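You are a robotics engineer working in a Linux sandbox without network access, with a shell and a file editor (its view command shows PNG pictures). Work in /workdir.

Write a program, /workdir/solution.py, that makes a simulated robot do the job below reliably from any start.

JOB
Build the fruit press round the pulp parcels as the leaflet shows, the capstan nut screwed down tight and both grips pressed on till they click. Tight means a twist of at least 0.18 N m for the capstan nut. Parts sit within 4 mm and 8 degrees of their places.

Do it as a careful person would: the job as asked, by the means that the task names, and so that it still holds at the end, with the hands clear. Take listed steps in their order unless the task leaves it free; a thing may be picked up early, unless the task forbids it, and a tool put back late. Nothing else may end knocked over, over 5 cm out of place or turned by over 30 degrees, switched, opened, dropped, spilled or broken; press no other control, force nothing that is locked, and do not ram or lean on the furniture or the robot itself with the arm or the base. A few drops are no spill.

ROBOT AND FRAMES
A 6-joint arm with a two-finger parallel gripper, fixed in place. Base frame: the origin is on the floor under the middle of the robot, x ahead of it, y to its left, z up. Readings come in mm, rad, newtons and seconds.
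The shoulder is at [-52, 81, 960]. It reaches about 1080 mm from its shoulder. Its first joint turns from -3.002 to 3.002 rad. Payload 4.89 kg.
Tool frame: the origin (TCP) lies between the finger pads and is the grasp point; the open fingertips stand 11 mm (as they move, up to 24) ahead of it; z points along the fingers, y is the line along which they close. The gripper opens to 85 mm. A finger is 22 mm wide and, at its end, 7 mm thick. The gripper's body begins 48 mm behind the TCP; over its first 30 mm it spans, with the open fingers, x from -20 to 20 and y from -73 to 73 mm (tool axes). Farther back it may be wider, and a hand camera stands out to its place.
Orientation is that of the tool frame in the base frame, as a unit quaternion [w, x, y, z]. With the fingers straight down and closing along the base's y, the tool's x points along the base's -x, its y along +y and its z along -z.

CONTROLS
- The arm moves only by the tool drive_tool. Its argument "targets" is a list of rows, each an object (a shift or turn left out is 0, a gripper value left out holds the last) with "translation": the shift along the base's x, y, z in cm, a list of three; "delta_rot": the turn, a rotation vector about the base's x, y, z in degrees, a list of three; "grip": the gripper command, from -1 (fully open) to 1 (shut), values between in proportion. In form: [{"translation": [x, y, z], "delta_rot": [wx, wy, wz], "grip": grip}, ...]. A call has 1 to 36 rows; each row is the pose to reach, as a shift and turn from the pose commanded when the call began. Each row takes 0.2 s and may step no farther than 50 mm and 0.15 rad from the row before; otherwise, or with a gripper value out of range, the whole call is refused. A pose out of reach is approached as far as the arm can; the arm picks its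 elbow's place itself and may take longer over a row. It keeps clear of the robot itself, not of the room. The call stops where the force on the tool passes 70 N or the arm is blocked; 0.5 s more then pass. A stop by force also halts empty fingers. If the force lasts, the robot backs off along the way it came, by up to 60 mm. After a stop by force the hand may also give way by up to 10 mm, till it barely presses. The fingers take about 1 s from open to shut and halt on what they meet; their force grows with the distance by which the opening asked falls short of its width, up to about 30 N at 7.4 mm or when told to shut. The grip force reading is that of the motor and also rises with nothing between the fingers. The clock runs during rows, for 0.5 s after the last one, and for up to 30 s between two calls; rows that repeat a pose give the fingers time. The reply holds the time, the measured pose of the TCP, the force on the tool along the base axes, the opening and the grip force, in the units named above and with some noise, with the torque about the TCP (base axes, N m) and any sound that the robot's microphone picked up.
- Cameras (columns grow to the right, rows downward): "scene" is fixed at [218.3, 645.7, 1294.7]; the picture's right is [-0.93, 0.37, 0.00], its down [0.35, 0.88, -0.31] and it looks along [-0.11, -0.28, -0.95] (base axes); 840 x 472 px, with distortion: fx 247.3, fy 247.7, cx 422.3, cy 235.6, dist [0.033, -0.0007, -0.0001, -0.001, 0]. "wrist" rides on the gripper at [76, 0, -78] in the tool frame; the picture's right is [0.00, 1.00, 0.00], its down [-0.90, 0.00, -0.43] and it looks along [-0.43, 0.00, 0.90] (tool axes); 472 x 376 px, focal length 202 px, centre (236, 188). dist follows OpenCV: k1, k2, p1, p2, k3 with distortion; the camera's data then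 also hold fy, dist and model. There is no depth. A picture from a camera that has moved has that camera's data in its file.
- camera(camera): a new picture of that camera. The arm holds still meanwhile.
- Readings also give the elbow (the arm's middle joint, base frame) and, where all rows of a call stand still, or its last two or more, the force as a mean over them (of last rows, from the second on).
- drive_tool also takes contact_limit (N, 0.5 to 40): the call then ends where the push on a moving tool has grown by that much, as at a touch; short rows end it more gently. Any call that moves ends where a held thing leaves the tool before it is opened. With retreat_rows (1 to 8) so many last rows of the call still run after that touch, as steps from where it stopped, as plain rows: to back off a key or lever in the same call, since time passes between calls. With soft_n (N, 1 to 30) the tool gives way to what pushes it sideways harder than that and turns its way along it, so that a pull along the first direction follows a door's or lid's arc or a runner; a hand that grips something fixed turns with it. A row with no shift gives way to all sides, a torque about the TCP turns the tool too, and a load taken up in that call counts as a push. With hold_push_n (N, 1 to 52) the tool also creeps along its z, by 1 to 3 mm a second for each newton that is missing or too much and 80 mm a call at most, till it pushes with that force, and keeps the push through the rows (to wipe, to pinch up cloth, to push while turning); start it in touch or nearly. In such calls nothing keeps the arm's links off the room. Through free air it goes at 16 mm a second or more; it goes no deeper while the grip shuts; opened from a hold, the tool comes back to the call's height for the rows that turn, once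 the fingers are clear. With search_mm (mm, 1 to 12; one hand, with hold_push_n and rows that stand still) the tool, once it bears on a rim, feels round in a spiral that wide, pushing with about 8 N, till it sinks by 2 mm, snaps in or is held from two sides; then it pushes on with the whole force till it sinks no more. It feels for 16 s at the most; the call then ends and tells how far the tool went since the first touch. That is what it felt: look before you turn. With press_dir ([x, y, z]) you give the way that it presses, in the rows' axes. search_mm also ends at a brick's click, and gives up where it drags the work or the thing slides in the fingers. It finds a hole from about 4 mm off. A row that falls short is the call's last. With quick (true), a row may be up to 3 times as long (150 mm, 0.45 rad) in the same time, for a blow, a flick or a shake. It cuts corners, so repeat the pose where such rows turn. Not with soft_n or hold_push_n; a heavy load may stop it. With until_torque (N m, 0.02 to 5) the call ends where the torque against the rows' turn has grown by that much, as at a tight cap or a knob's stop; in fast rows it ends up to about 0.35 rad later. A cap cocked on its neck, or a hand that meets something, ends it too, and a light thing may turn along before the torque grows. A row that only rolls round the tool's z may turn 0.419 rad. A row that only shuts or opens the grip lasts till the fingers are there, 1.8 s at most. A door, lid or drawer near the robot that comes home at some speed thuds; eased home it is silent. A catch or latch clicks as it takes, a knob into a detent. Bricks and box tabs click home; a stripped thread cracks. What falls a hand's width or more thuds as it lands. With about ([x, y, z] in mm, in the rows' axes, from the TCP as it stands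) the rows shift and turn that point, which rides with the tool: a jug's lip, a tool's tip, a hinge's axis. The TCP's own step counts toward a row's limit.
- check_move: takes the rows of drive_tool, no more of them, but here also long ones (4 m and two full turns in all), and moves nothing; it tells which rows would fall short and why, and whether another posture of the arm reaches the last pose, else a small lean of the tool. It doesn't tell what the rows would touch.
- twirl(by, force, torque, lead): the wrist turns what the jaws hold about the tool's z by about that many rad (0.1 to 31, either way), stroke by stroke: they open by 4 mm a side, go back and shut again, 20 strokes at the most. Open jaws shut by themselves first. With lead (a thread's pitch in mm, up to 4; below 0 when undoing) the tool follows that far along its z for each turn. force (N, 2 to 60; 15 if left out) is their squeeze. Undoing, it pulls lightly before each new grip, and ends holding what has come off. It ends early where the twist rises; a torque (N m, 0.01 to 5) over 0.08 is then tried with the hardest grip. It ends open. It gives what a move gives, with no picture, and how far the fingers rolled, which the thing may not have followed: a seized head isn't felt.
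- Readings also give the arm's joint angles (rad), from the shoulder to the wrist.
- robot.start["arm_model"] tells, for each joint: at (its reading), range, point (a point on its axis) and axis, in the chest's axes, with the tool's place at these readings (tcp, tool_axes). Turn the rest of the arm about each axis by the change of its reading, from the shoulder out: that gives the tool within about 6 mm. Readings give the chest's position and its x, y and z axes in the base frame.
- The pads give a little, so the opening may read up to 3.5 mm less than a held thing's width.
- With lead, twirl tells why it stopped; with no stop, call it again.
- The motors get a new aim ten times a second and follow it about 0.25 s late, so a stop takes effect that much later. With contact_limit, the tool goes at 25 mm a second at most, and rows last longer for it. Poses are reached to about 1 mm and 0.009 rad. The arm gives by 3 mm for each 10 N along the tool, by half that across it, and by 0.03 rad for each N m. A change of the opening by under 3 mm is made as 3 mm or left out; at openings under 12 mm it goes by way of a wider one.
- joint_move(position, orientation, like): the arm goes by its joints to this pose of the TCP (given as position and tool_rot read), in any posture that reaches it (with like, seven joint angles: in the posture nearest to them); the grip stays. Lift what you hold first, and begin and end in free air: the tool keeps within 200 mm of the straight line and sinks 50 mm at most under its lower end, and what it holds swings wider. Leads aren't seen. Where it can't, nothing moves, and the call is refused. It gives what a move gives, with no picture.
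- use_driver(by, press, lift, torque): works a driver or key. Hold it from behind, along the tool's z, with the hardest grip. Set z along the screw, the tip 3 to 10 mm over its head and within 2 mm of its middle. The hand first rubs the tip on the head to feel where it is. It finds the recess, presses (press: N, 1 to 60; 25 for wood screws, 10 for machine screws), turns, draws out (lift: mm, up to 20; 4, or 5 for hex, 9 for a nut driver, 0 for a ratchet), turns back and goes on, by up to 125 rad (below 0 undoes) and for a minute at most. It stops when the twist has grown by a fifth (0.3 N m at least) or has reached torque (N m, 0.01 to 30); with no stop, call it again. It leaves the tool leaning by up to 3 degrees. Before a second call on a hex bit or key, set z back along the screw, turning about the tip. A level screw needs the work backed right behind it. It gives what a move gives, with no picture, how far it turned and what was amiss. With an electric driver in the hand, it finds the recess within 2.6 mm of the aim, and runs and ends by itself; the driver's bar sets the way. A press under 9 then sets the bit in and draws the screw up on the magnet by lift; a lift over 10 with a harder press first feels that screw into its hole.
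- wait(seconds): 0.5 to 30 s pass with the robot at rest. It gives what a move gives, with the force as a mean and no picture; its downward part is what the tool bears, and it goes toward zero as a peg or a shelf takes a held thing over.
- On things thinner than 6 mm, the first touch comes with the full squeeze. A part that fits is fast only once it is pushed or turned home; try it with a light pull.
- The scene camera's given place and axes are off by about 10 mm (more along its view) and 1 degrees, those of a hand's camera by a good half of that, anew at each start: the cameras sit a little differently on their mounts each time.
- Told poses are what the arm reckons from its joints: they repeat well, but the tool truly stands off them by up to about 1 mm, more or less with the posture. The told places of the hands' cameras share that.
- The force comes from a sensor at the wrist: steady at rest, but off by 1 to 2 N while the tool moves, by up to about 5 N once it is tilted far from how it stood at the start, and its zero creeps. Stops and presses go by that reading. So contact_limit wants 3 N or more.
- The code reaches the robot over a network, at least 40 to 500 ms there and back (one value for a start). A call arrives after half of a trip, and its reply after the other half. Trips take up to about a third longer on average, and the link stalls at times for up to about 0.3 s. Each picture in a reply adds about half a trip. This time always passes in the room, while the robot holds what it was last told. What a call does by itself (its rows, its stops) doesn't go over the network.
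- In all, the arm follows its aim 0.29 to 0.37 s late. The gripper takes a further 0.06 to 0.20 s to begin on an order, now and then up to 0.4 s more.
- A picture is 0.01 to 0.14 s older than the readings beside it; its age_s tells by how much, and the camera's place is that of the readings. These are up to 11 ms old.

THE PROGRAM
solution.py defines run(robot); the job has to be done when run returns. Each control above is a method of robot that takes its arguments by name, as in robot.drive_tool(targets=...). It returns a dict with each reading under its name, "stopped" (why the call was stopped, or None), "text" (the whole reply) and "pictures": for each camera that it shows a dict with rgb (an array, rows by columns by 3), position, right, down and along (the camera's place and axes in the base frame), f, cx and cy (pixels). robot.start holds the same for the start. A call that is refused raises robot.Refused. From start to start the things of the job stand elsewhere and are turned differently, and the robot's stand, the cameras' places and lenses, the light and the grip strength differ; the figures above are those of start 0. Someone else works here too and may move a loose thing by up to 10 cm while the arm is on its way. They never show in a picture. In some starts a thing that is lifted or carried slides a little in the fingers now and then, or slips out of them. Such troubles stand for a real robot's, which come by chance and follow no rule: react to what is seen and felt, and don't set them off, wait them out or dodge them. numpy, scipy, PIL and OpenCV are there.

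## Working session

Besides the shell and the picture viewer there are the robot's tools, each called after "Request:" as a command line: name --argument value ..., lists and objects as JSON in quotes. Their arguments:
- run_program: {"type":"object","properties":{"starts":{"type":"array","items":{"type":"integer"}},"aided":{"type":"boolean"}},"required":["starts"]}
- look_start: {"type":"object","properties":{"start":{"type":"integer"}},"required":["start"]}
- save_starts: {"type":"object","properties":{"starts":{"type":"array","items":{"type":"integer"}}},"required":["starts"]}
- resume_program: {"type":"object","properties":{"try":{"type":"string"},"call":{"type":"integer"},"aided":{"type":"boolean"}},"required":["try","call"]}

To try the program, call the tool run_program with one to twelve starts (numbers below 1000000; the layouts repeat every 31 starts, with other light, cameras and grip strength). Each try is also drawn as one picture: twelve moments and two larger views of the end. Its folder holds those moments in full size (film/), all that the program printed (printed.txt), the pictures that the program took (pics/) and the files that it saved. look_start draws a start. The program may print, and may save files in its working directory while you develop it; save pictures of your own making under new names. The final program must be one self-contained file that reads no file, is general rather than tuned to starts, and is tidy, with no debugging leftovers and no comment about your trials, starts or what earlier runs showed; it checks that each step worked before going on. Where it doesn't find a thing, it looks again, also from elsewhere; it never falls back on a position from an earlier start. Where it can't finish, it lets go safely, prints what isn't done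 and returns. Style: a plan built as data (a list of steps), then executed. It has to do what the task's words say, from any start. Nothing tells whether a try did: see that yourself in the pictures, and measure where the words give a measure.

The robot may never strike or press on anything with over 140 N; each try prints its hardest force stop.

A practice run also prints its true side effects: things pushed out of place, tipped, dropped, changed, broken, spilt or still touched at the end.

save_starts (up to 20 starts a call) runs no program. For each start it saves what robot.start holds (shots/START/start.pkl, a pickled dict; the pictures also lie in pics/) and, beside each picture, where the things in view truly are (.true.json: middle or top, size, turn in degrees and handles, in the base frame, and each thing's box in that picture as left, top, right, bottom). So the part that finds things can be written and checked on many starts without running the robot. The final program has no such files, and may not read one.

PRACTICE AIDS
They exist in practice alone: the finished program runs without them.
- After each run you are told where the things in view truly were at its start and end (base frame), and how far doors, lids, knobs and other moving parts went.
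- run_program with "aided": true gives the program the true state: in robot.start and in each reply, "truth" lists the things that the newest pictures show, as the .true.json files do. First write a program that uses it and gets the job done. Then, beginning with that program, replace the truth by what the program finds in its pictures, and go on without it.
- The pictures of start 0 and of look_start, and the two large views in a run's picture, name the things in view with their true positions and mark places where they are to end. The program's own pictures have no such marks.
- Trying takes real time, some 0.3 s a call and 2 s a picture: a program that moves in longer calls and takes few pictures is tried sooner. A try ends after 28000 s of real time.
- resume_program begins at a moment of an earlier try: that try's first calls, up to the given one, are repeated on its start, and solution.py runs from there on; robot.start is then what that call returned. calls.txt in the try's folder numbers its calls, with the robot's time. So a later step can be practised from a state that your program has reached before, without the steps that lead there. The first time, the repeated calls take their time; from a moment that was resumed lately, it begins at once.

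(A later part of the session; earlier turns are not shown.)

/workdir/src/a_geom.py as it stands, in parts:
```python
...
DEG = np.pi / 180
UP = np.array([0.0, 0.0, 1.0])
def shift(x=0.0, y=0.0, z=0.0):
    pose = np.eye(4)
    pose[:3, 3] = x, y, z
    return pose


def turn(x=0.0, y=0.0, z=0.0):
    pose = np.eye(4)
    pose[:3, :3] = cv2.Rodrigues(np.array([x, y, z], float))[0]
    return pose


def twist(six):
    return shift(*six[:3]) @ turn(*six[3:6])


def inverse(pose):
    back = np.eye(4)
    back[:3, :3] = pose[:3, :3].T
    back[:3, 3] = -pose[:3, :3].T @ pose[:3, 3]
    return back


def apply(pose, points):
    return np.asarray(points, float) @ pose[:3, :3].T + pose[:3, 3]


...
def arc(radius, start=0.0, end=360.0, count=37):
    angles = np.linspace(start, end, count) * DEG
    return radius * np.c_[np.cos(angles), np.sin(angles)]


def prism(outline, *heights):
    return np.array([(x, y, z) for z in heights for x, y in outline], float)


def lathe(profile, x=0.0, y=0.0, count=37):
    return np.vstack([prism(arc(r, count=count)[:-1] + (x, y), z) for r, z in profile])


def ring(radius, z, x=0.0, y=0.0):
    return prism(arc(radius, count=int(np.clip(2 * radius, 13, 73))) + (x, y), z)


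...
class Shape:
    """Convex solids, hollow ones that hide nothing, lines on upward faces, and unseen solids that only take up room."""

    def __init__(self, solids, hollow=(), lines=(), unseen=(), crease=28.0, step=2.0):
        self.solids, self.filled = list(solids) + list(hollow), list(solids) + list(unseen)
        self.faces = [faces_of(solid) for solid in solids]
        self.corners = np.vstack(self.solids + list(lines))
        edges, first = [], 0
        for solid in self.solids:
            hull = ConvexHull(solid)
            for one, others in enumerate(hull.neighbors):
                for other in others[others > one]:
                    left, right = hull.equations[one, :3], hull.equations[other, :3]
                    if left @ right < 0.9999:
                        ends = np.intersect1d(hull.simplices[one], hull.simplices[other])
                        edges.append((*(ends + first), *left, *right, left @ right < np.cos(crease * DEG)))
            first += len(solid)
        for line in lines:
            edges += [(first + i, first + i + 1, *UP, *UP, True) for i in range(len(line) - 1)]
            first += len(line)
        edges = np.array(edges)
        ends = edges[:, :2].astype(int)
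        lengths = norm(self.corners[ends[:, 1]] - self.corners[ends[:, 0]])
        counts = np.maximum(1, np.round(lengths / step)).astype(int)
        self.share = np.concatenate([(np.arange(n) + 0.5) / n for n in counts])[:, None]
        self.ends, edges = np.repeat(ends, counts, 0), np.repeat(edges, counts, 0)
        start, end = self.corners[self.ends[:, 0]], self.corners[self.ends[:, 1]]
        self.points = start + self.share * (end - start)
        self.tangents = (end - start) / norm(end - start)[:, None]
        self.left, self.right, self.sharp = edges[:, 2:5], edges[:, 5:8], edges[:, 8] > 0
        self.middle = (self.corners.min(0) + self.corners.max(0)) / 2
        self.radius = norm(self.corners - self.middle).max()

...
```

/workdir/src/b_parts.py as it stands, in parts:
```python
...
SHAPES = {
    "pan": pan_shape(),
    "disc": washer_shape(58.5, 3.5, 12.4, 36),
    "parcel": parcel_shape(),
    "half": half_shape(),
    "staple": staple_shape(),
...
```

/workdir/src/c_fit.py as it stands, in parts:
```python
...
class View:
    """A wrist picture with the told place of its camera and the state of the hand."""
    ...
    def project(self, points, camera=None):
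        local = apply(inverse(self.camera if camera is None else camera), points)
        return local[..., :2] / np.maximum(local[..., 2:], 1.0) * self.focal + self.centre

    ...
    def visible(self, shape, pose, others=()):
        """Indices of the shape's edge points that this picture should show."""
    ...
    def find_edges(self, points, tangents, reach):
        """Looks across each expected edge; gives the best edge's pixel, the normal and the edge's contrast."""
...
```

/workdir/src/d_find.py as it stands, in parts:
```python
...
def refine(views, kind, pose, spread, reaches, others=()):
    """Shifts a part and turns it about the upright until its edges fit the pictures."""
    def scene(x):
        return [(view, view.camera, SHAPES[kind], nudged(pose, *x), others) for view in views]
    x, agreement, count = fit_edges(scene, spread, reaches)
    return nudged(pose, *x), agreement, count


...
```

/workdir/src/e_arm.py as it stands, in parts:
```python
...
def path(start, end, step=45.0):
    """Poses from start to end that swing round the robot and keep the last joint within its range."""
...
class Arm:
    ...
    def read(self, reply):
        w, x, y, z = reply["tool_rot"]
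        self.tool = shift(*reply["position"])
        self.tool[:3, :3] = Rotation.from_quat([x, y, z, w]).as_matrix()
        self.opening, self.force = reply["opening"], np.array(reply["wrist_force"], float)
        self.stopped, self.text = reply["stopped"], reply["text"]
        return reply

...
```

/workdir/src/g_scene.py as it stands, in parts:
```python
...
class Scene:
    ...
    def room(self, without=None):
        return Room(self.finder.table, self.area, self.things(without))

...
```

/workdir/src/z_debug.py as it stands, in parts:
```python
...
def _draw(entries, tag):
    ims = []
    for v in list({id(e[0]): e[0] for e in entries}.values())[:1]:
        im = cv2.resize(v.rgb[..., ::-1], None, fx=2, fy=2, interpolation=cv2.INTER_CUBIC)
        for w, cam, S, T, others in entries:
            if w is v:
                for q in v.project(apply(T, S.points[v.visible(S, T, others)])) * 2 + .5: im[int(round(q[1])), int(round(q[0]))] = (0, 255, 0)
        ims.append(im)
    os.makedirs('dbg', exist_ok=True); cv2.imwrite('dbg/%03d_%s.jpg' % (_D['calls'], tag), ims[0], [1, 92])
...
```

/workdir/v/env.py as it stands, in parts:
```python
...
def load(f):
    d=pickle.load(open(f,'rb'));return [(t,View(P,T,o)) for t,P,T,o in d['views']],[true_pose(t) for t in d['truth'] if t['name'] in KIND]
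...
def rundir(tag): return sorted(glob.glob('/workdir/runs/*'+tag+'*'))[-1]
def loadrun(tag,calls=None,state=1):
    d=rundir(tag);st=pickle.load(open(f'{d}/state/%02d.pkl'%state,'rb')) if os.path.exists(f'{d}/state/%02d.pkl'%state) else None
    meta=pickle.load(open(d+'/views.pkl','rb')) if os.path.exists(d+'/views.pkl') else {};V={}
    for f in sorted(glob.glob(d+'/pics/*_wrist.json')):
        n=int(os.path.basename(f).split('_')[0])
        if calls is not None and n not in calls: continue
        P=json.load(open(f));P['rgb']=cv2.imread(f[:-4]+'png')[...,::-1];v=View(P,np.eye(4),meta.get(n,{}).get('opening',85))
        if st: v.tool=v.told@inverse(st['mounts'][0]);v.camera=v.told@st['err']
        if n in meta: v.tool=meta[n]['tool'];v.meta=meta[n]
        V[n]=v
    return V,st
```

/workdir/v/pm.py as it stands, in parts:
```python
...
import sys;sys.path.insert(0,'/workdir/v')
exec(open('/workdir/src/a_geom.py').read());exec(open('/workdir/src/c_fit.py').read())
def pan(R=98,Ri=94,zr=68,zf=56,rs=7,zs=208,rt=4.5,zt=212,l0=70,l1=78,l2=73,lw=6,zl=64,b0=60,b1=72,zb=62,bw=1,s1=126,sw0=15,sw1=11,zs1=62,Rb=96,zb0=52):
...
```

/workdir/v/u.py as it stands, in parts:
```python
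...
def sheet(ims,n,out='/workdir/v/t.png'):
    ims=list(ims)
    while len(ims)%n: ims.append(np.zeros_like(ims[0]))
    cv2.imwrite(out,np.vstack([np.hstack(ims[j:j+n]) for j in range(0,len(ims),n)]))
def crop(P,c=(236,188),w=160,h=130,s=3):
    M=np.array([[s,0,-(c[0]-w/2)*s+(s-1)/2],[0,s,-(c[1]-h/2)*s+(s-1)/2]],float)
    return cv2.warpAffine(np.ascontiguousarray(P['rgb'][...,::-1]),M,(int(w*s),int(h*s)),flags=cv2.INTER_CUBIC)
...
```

View /workdir/v/t.png

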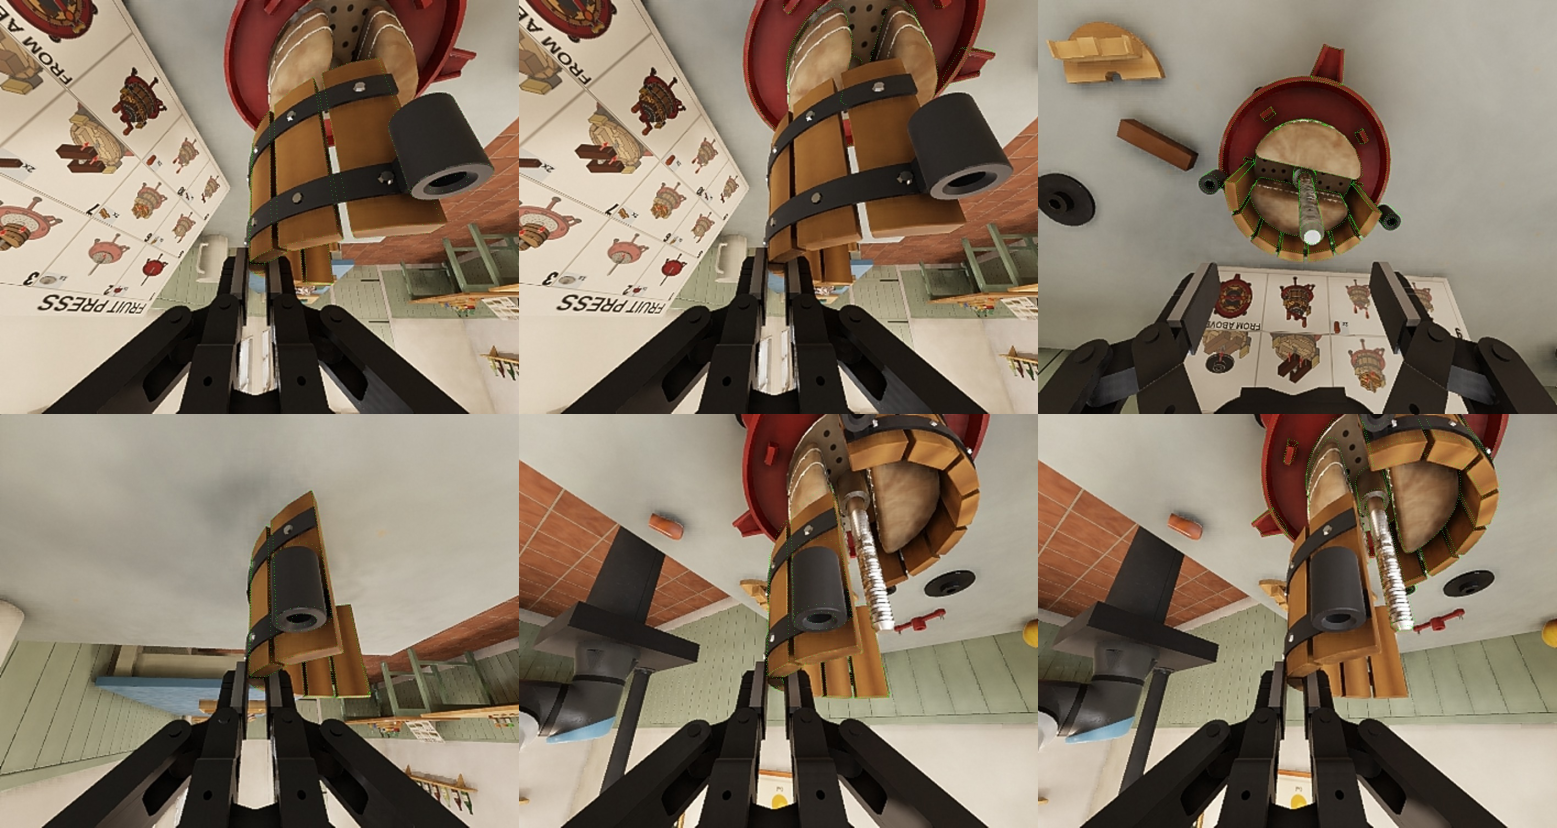

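```bash
cd /workdir; sed -i 's/for q in v.project(apply(T, S.points\[v.visible(S, T, others)\])) \* 2 + .5: im\[int(round(q\[1\])), int(round(q\[0\]))\] = (0, 255, 0)/for q in v.project(apply(T, S.points[v.visible(S, T, others)])) * 2 + .5: im[int(q[1]):int(q[1]) + 2, int(q[0]):int(q[0]) + 2] = (0, 255, 0)/' src/z_debug.py; cd v; python3 - <<'E'
from env import *
V,st=loadrun('017',[101,117,120,109,125],5)
def ov(v,S,T,c,w,h,s):
    im=u.crop(dict(rgb=v.rgb),c,w,h,s);im=np.clip(im*1.0,0,255);im=(255*(im/255)**.6).astype('u1')
    for q in v.project(apply(T,S.points[v.visible(S,T)])):
        q=(q-[c[0]-w/2,c[1]-h/2])*s+(s-1)/2;cv2.circle(im,tuple(np.round(q).astype(int)),1,(0,255,0),-1)
    return im
meta=pickle.load(open(rundir('017')+'/views.pkl','rb'))
u.sheet([ov(V[101],SHAPES['half'],V[101].tool@meta[109]['hold'],(335,150),260,220,3.5),ov(V[117],SHAPES['half'],V[117].tool@meta[120]['hold'],(275,160),150,220,3.5)],1) if 0 else cv2.imwrite('t.png',np.hstack([ov(V[101],SHAPES['half'],V[101].tool@meta[109]['hold'],(335,150),260,220,3.5),ov(V[117],SHAPES['half'],V[117].tool@meta[120]['hold'],(275,160),150,220,3.5)]))
E
```

```text
Traceback (most recent call last):
  File "<stdin>", line 9, in <module>
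KeyError: 101
```

View /workdir/v/t.png

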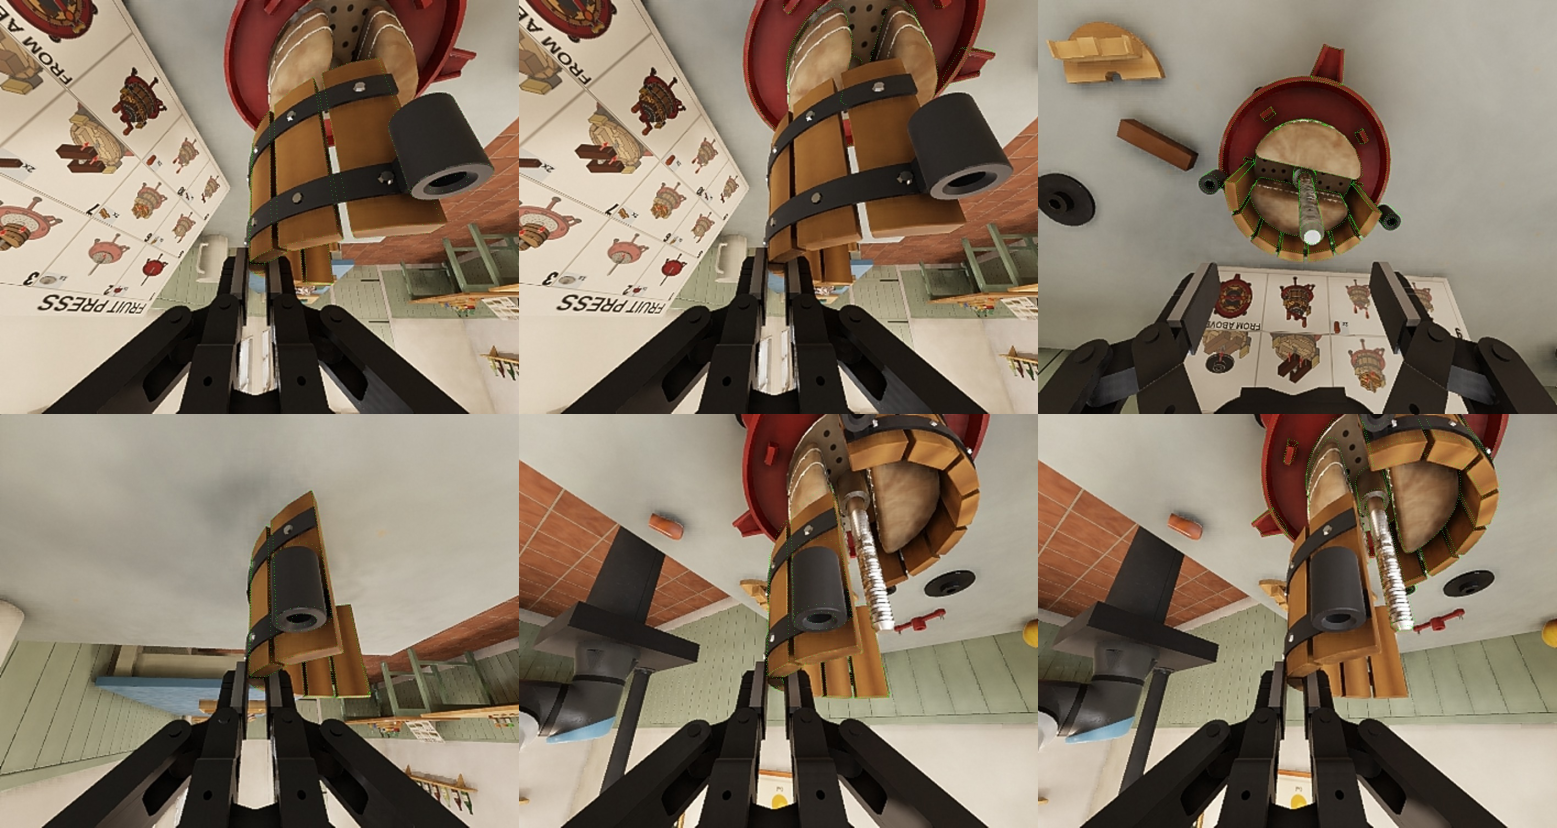

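```bash
cd /workdir/v; ls ../runs/017_start1/pics | head -8 | tr '\n' ' '; head -3 ../runs/017_start1/calls.txt; python3 - <<'E'
s=open('env.py').read()
s=s.replace("        n=int(os.path.basename(f).split('_')[0])\n","        n=int(os.path.basename(f).split('_')[0])+off\n").replace(";V={}\n",";V={}\n    off=int(open(d+'/log.txt').read(9)[1:].split()[0]);off=max(0,off-1)\n")
s+='''
def ov(v,S,T,c=None,w=200,h=160,s=3,others=(),gamma=.7):
    S=SHAPES[S] if isinstance(S,str) else S
    if c is None: q=v.project(apply(T,S.points[v.visible(S,T,others)]));c=(q.min(0)+q.max(0))/2
    im=(255*(u.crop(dict(rgb=v.rgb),c,w,h,s)/255)**gamma).astype('u1')
    for q in v.project(apply(T,S.points[v.visible(S,T,others)])):
        q=(q-[c[0]-w/2,c[1]-h/2])*s+(s-1)/2;cv2.circle(im,tuple(np.round(q).astype(int)),1,(0,255,0),-1)
    return im
def metas(tag): return pickle.load(open(rundir(tag)+'/views.pkl','rb'))
'''
open('env.py','w').write(s)
E
python3 - <<'E'
from env import *
V,st=loadrun('017',[101,117,120,109,125],5);meta=metas('017')
cv2.imwrite('t.png',np.hstack([ov(V[101],'half',V[101].tool@meta[109]['hold'],(335,150),260,220,3.5),ov(V[117],'half',V[117].tool@meta[120]['hold'],(275,160),150,220,3.5)]))
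E
```

```text
115_wrist.json 115_wrist.png 118_wrist.json 118_wrist.png 123_wrist.json 123_wrist.png 126_wrist.json 126_wrist.png 1 1.2 s drive_tool
2 1.2 s camera
3 3.3 s drive_toolTraceback (most recent call last):
  File "<stdin>", line 3, in <module>
KeyError: 101
```

View /workdir/v/t.png

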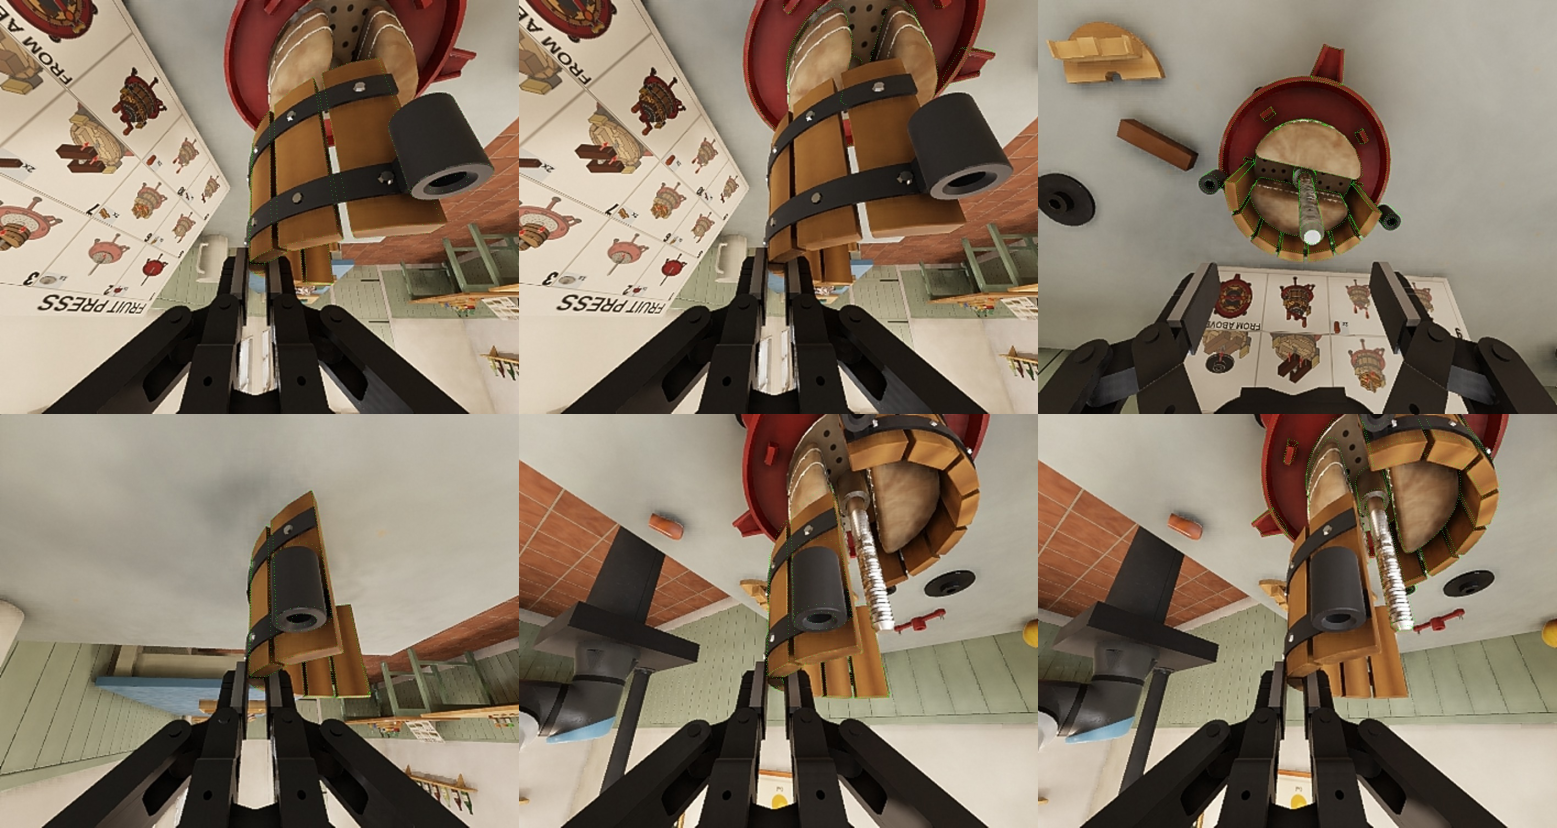

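```bash
cd /workdir/v; rm -f t.png; python3 - <<'E'
s=open('env.py').read()
i=s.index("    off=int(");j=s.index("        if calls is not None")
s=s[:i]+'''    fs=sorted(glob.glob(d+'/pics/*_wrist.json'),key=lambda f:int(os.path.basename(f).split('_')[0]))
    for f,n in zip(fs[::-1],sorted(meta)[::-1]):
'''+s[j:]
s=s.replace("    return V,st","    return dict(sorted(V.items())),st")
open('env.py','w').write(s)
E
python3 - <<'E'
from env import *
V,st=loadrun('017',[101,117,120,109,125],5);meta=metas('017')
cv2.imwrite('t.png',np.hstack([ov(V[101],'half',V[101].tool@meta[109]['hold'],(335,150),260,220,3.5),ov(V[117],'half',V[117].tool@meta[120]['hold'],(275,160),150,220,3.5)]));print('ok',(V[101].told@inverse(st['mounts'][0])-V[101].tool).round(1).max())
E
```

```text
ok 0.1
```

View /workdir/v/t.png

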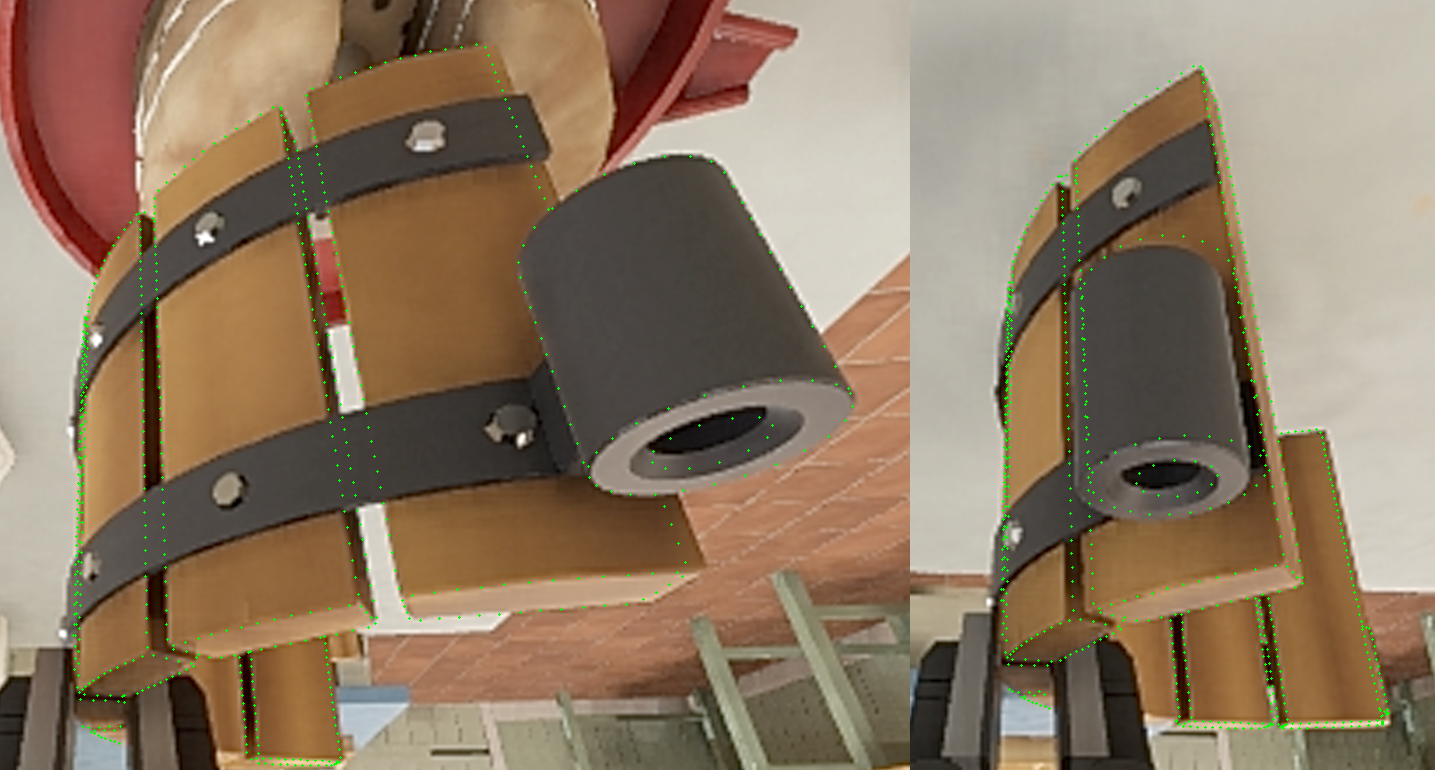

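```bash
cd /workdir/v; head -c 3500 fitall.py
```

```text
from pm import *
import pickle,inspect,glob,json,u
import pm
def mkview(f):
    p,R,d=u.pose(f);T=shift(*p);T[:3,:3]=R
    return View(d['pictures']['wrist'],T,d['opening'])
def P(x,y,a,dy=0): return shift(x,y,740)@turn(z=a*DEG)@shift(0,dy,0)
LY=shift(0,0,9.5)@turn(x=86*DEG)@shift(0,0,0)
items=[('pan','pan',range(7),P(624,45,-178,15)),('disc','disc',range(3),P(563,380,0)),('half','half',range(6),P(637,545,-23,-35)),
('parcel','parcel',range(4),P(728,254,24,-35)),('block','block',range(2),P(747,-138,172)),('board','board',range(5),P(606,-174,-94,-29.5)),
('plate','plate',range(2),P(841,-264,0)),('nut','nut',range(4),P(693,-295,72)),('holder','staple',range(4),P(559.5,-321.5,-128)),
('grip','grip2',range(4),P(457,-283,23-90,21)@LY),('grip','grip',range(3),P(842,-180,32-90,21)@LY)]
def overlay(v,S,T,c=None,w=190,h=150,s=3,oth=()):
    c=v.project(apply(T,S.middle)) if c is None else c
    im=u.crop(dict(rgb=v.rgb),c,w,h,s)
    for q in v.project(apply(T,S.points[v.visible(S,T,oth)])):
        q=(q-[c[0]-w/2,c[1]-h/2])*s+(s-1)/2;cv2.circle(im,(int(round(q[0])),int(round(q[1]))),1,(0,255,0),-1)
    return im
if __name__=='__main__':
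    m=np.load('m9.npy');out={};ims=[]
    for kind,nm,ks,T in items:
        S=Shape(**getattr(pm,kind)());vs=[mkview(f'../d9/{nm}{k}.pkl') for k in ks]
        for v in vs: v.camera=v.told@twist(m)
        def sc(x): 
            Q=shift(x[0],x[1],0)@shift(*T[:3,3])@turn(z=x[2])@shift(*-T[:3,3])@T
            return [(v,v.camera,S,Q,()) for v in vs]
        x,ag,n=fit_edges(sc,[5,5,.1],[8,6,4,3,2,1.5]);print(nm,x.round(2),round(ag,2),n)
        Q=sc(x)[0][3];out[nm]=Q;ims.append(overlay(vs[1],S,Q,s=2.4))
    pickle.dump(out,open('poses9.pkl','wb'));u.sheet(ims,4)
```

```bash
cd /workdir/v; cat > gen.py <<'E'
from env import *
from scipy.optimize import least_squares
def mkview(f):
    d=pickle.load(open(f,'rb'));q=d['tool_rot'];T=shift(*d['position']);T[:3,:3]=Rotation.from_quat([q[1],q[2],q[3],q[0]]).as_matrix()
    v=View(d['pictures']['wrist'],T,d['opening']);v.camera=v.told@twist(np.array([5.31,-1.38,7.14,.0049,.0026,.0036]));return v
def fitdims(make,p0,sig,groups,reaches=(5,4,3,2,2,1.5,1.5),psp=(2,2,2,.03,.03,.03)):
    """groups: list of [views,pose]; make(p)->Shape with fixed corner count"""
    p=np.array(p0,float);G=len(groups);X=np.zeros((G,6));n=len(p)
    for reach in reaches:
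        S=make(p);J=[(make(p+1e-2*np.eye(n)[i]).corners-S.corners)/1e-2 for i in range(n)];J=np.array(J);obs=[]
        for g,(vs,T) in enumerate(groups):
            Q=T@twist(X[g])
            for v in vs:
                ix=v.visible(S,Q);px,nr,c=v.find_edges(apply(Q,S.points[ix]),S.tangents[ix]@Q[:3,:3].T,reach);obs.append((g,v,ix,px,nr,np.sqrt(c**2/(c**2+64))))
        def res(z):
            C=S.corners+np.tensordot(z[:n]-p,J,1);P=C[S.ends[:,0]]*(1-S.share)+C[S.ends[:,1]]*S.share;x=z[n:].reshape(G,6)
            return np.concatenate([((v.project(apply(groups[g][1]@twist(x[g]),P[ix]))-px)*nr).sum(1)*w for g,v,ix,px,nr,w in obs]+[.5*(z[:n]-p0)/sig,.5*(x/psp).ravel()])
        r=least_squares(res,np.r_[p,X.ravel()],loss='cauchy',f_scale=max(.4,.25*reach),max_nfev=12,x_scale='jac');p=r.x[:n];X=r.x[n:].reshape(G,6)
    print('inl',(np.abs(r.fun)<.7).mean().round(3));return p,[T@twist(x) for (vs,T),x in zip(groups,X)]
E
cat > t5.py <<'E'
from gen import *
names='ro ri half pitch end h z0 z1 z2 z3 rh ex ey er e0 e1 cs ha'.split()
def make(p):
    ro,ri,half,pitch,end,h,z0,z1,z2,z3,rh,ex,ey,er,e0,e1,cs,ha=p;st=[]
    for k in range(-3,4):
        a,b=90+pitch*k-half-(end if k==-3 else 0),90+pitch*k+half+(end if k==3 else 0)
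        st.append(prism(np.vstack([arc(ro,a,b,5),arc(ri,b,a,2)]),0,h)-(0,40,0))
    eyes=[lathe([(er,e0),(er,e1)],x,ey-40,25) for x in (ex,-ex)]
    return Shape(st+eyes,lines=[ring(cs,e1,x,ey-40) for x in (ex,-ex)],bands=[prism(arc(rh,ha,180-ha,29)-(0,40),z) for z in (z0,z1,z2,z3)])
V,st=loadrun('017',[99,101,117,120,109,94,112],5);meta=metas('017')
G=[[[mkview(f'../d9/half{k}.pkl') for k in range(6)],shift(637,545,740)@turn(z=-23*DEG)@shift(0,5)],[[V[99]],V[99].tool@meta[101]['hold']],[[V[101]],V[101].tool@meta[109]['hold']],[[V[117]],V[117].tool@meta[120]['hold']],
[[V[94]],[T for k,T in meta[94]['things']['loose'] if k=='half'][0]],[[V[112]],[T for k,T in meta[112]['things']['loose'] if k=='half'][0]]]
for g in (0,4,5): G[g][1]=max((refine(G[g][0],'half',T,(5,5,1,.1),(8,5,3,2)) for T in [G[g][1]]+[T for k,T in meta[94]['things']['loose'] if k=='half']),key=lambda f:f[1])[0]
p0=[68.9,60.2,10.8,25.1,1,85,10,21,63,74,70,83.5,11.5,8.4,56.5,80,5.5,4]
p,Q=fitdims(make,p0,np.array([2,2,1,1,2,2,5,5,5,5,1,2,2,1,2,2,1,2.]),G,(9,7,5,4,3,2,1.5,1.5));print(dict(zip(names,p.round(2).tolist())))
S=make(p);cv2.imwrite('t.png',np.hstack([ov(V[101],S,Q[2],(335,150),260,220,2.6),ov(V[117],S,Q[3],(275,160),150,220,2.6),ov(V[112],S,Q[5],None,170,220,2.6)]))
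E
python3 - <<'E'
p='/workdir/src/a_geom.py';s=open(p).read()
s=s.replace('''    """Convex solids, hollow ones that hide nothing, lines on upward faces, and unseen solids that only take up room."""

    def __init__(self, solids, hollow=(), lines=(), unseen=(), crease=28.0, step=2.0):''','''    """Convex solids; hollow ones hide nothing, unseen ones only take up room; lines lie on top faces, bands on sides."""

    def __init__(self, solids, hollow=(), lines=(), bands=(), unseen=(), crease=28.0, step=2.0):''')
s=s.replace("np.vstack(self.solids + list(lines))","np.vstack(self.solids + list(lines) + list(bands))")
s=s.replace('''        for line in lines:
            edges += [(first + i, first + i + 1, *UP, *UP, True) for i in range(len(line) - 1)]
            first += len(line)
''','''        for number, line in enumerate([*lines, *bands]):
            facing = [UP if number < len(lines) else np.cross(run, UP) for run in np.diff(line, axis=0)]
            edges += [(first + i, first + i + 1, *normal, *normal, True) for i, normal in enumerate(facing)]
            first += len(line)
''')
open(p,'w').write(s)
E
rm -f t.png; python3 t5.py
```

```text
inl 0.909
{'ro': 69.28, 'ri': 60.59, 'half': 10.75, 'pitch': 24.98, 'end': 1.59, 'h': 84.83, 'z0': 14.65, 'z1': 28.42, 'z2': 61.84, 'z3': 74.64, 'rh': 71.05, 'ex': 83.69, 'ey': 11.65, 'er': 8.48, 'e0': 56.1, 'e1': 80.0, 'cs': 5.71, 'ha': 2.55}
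```

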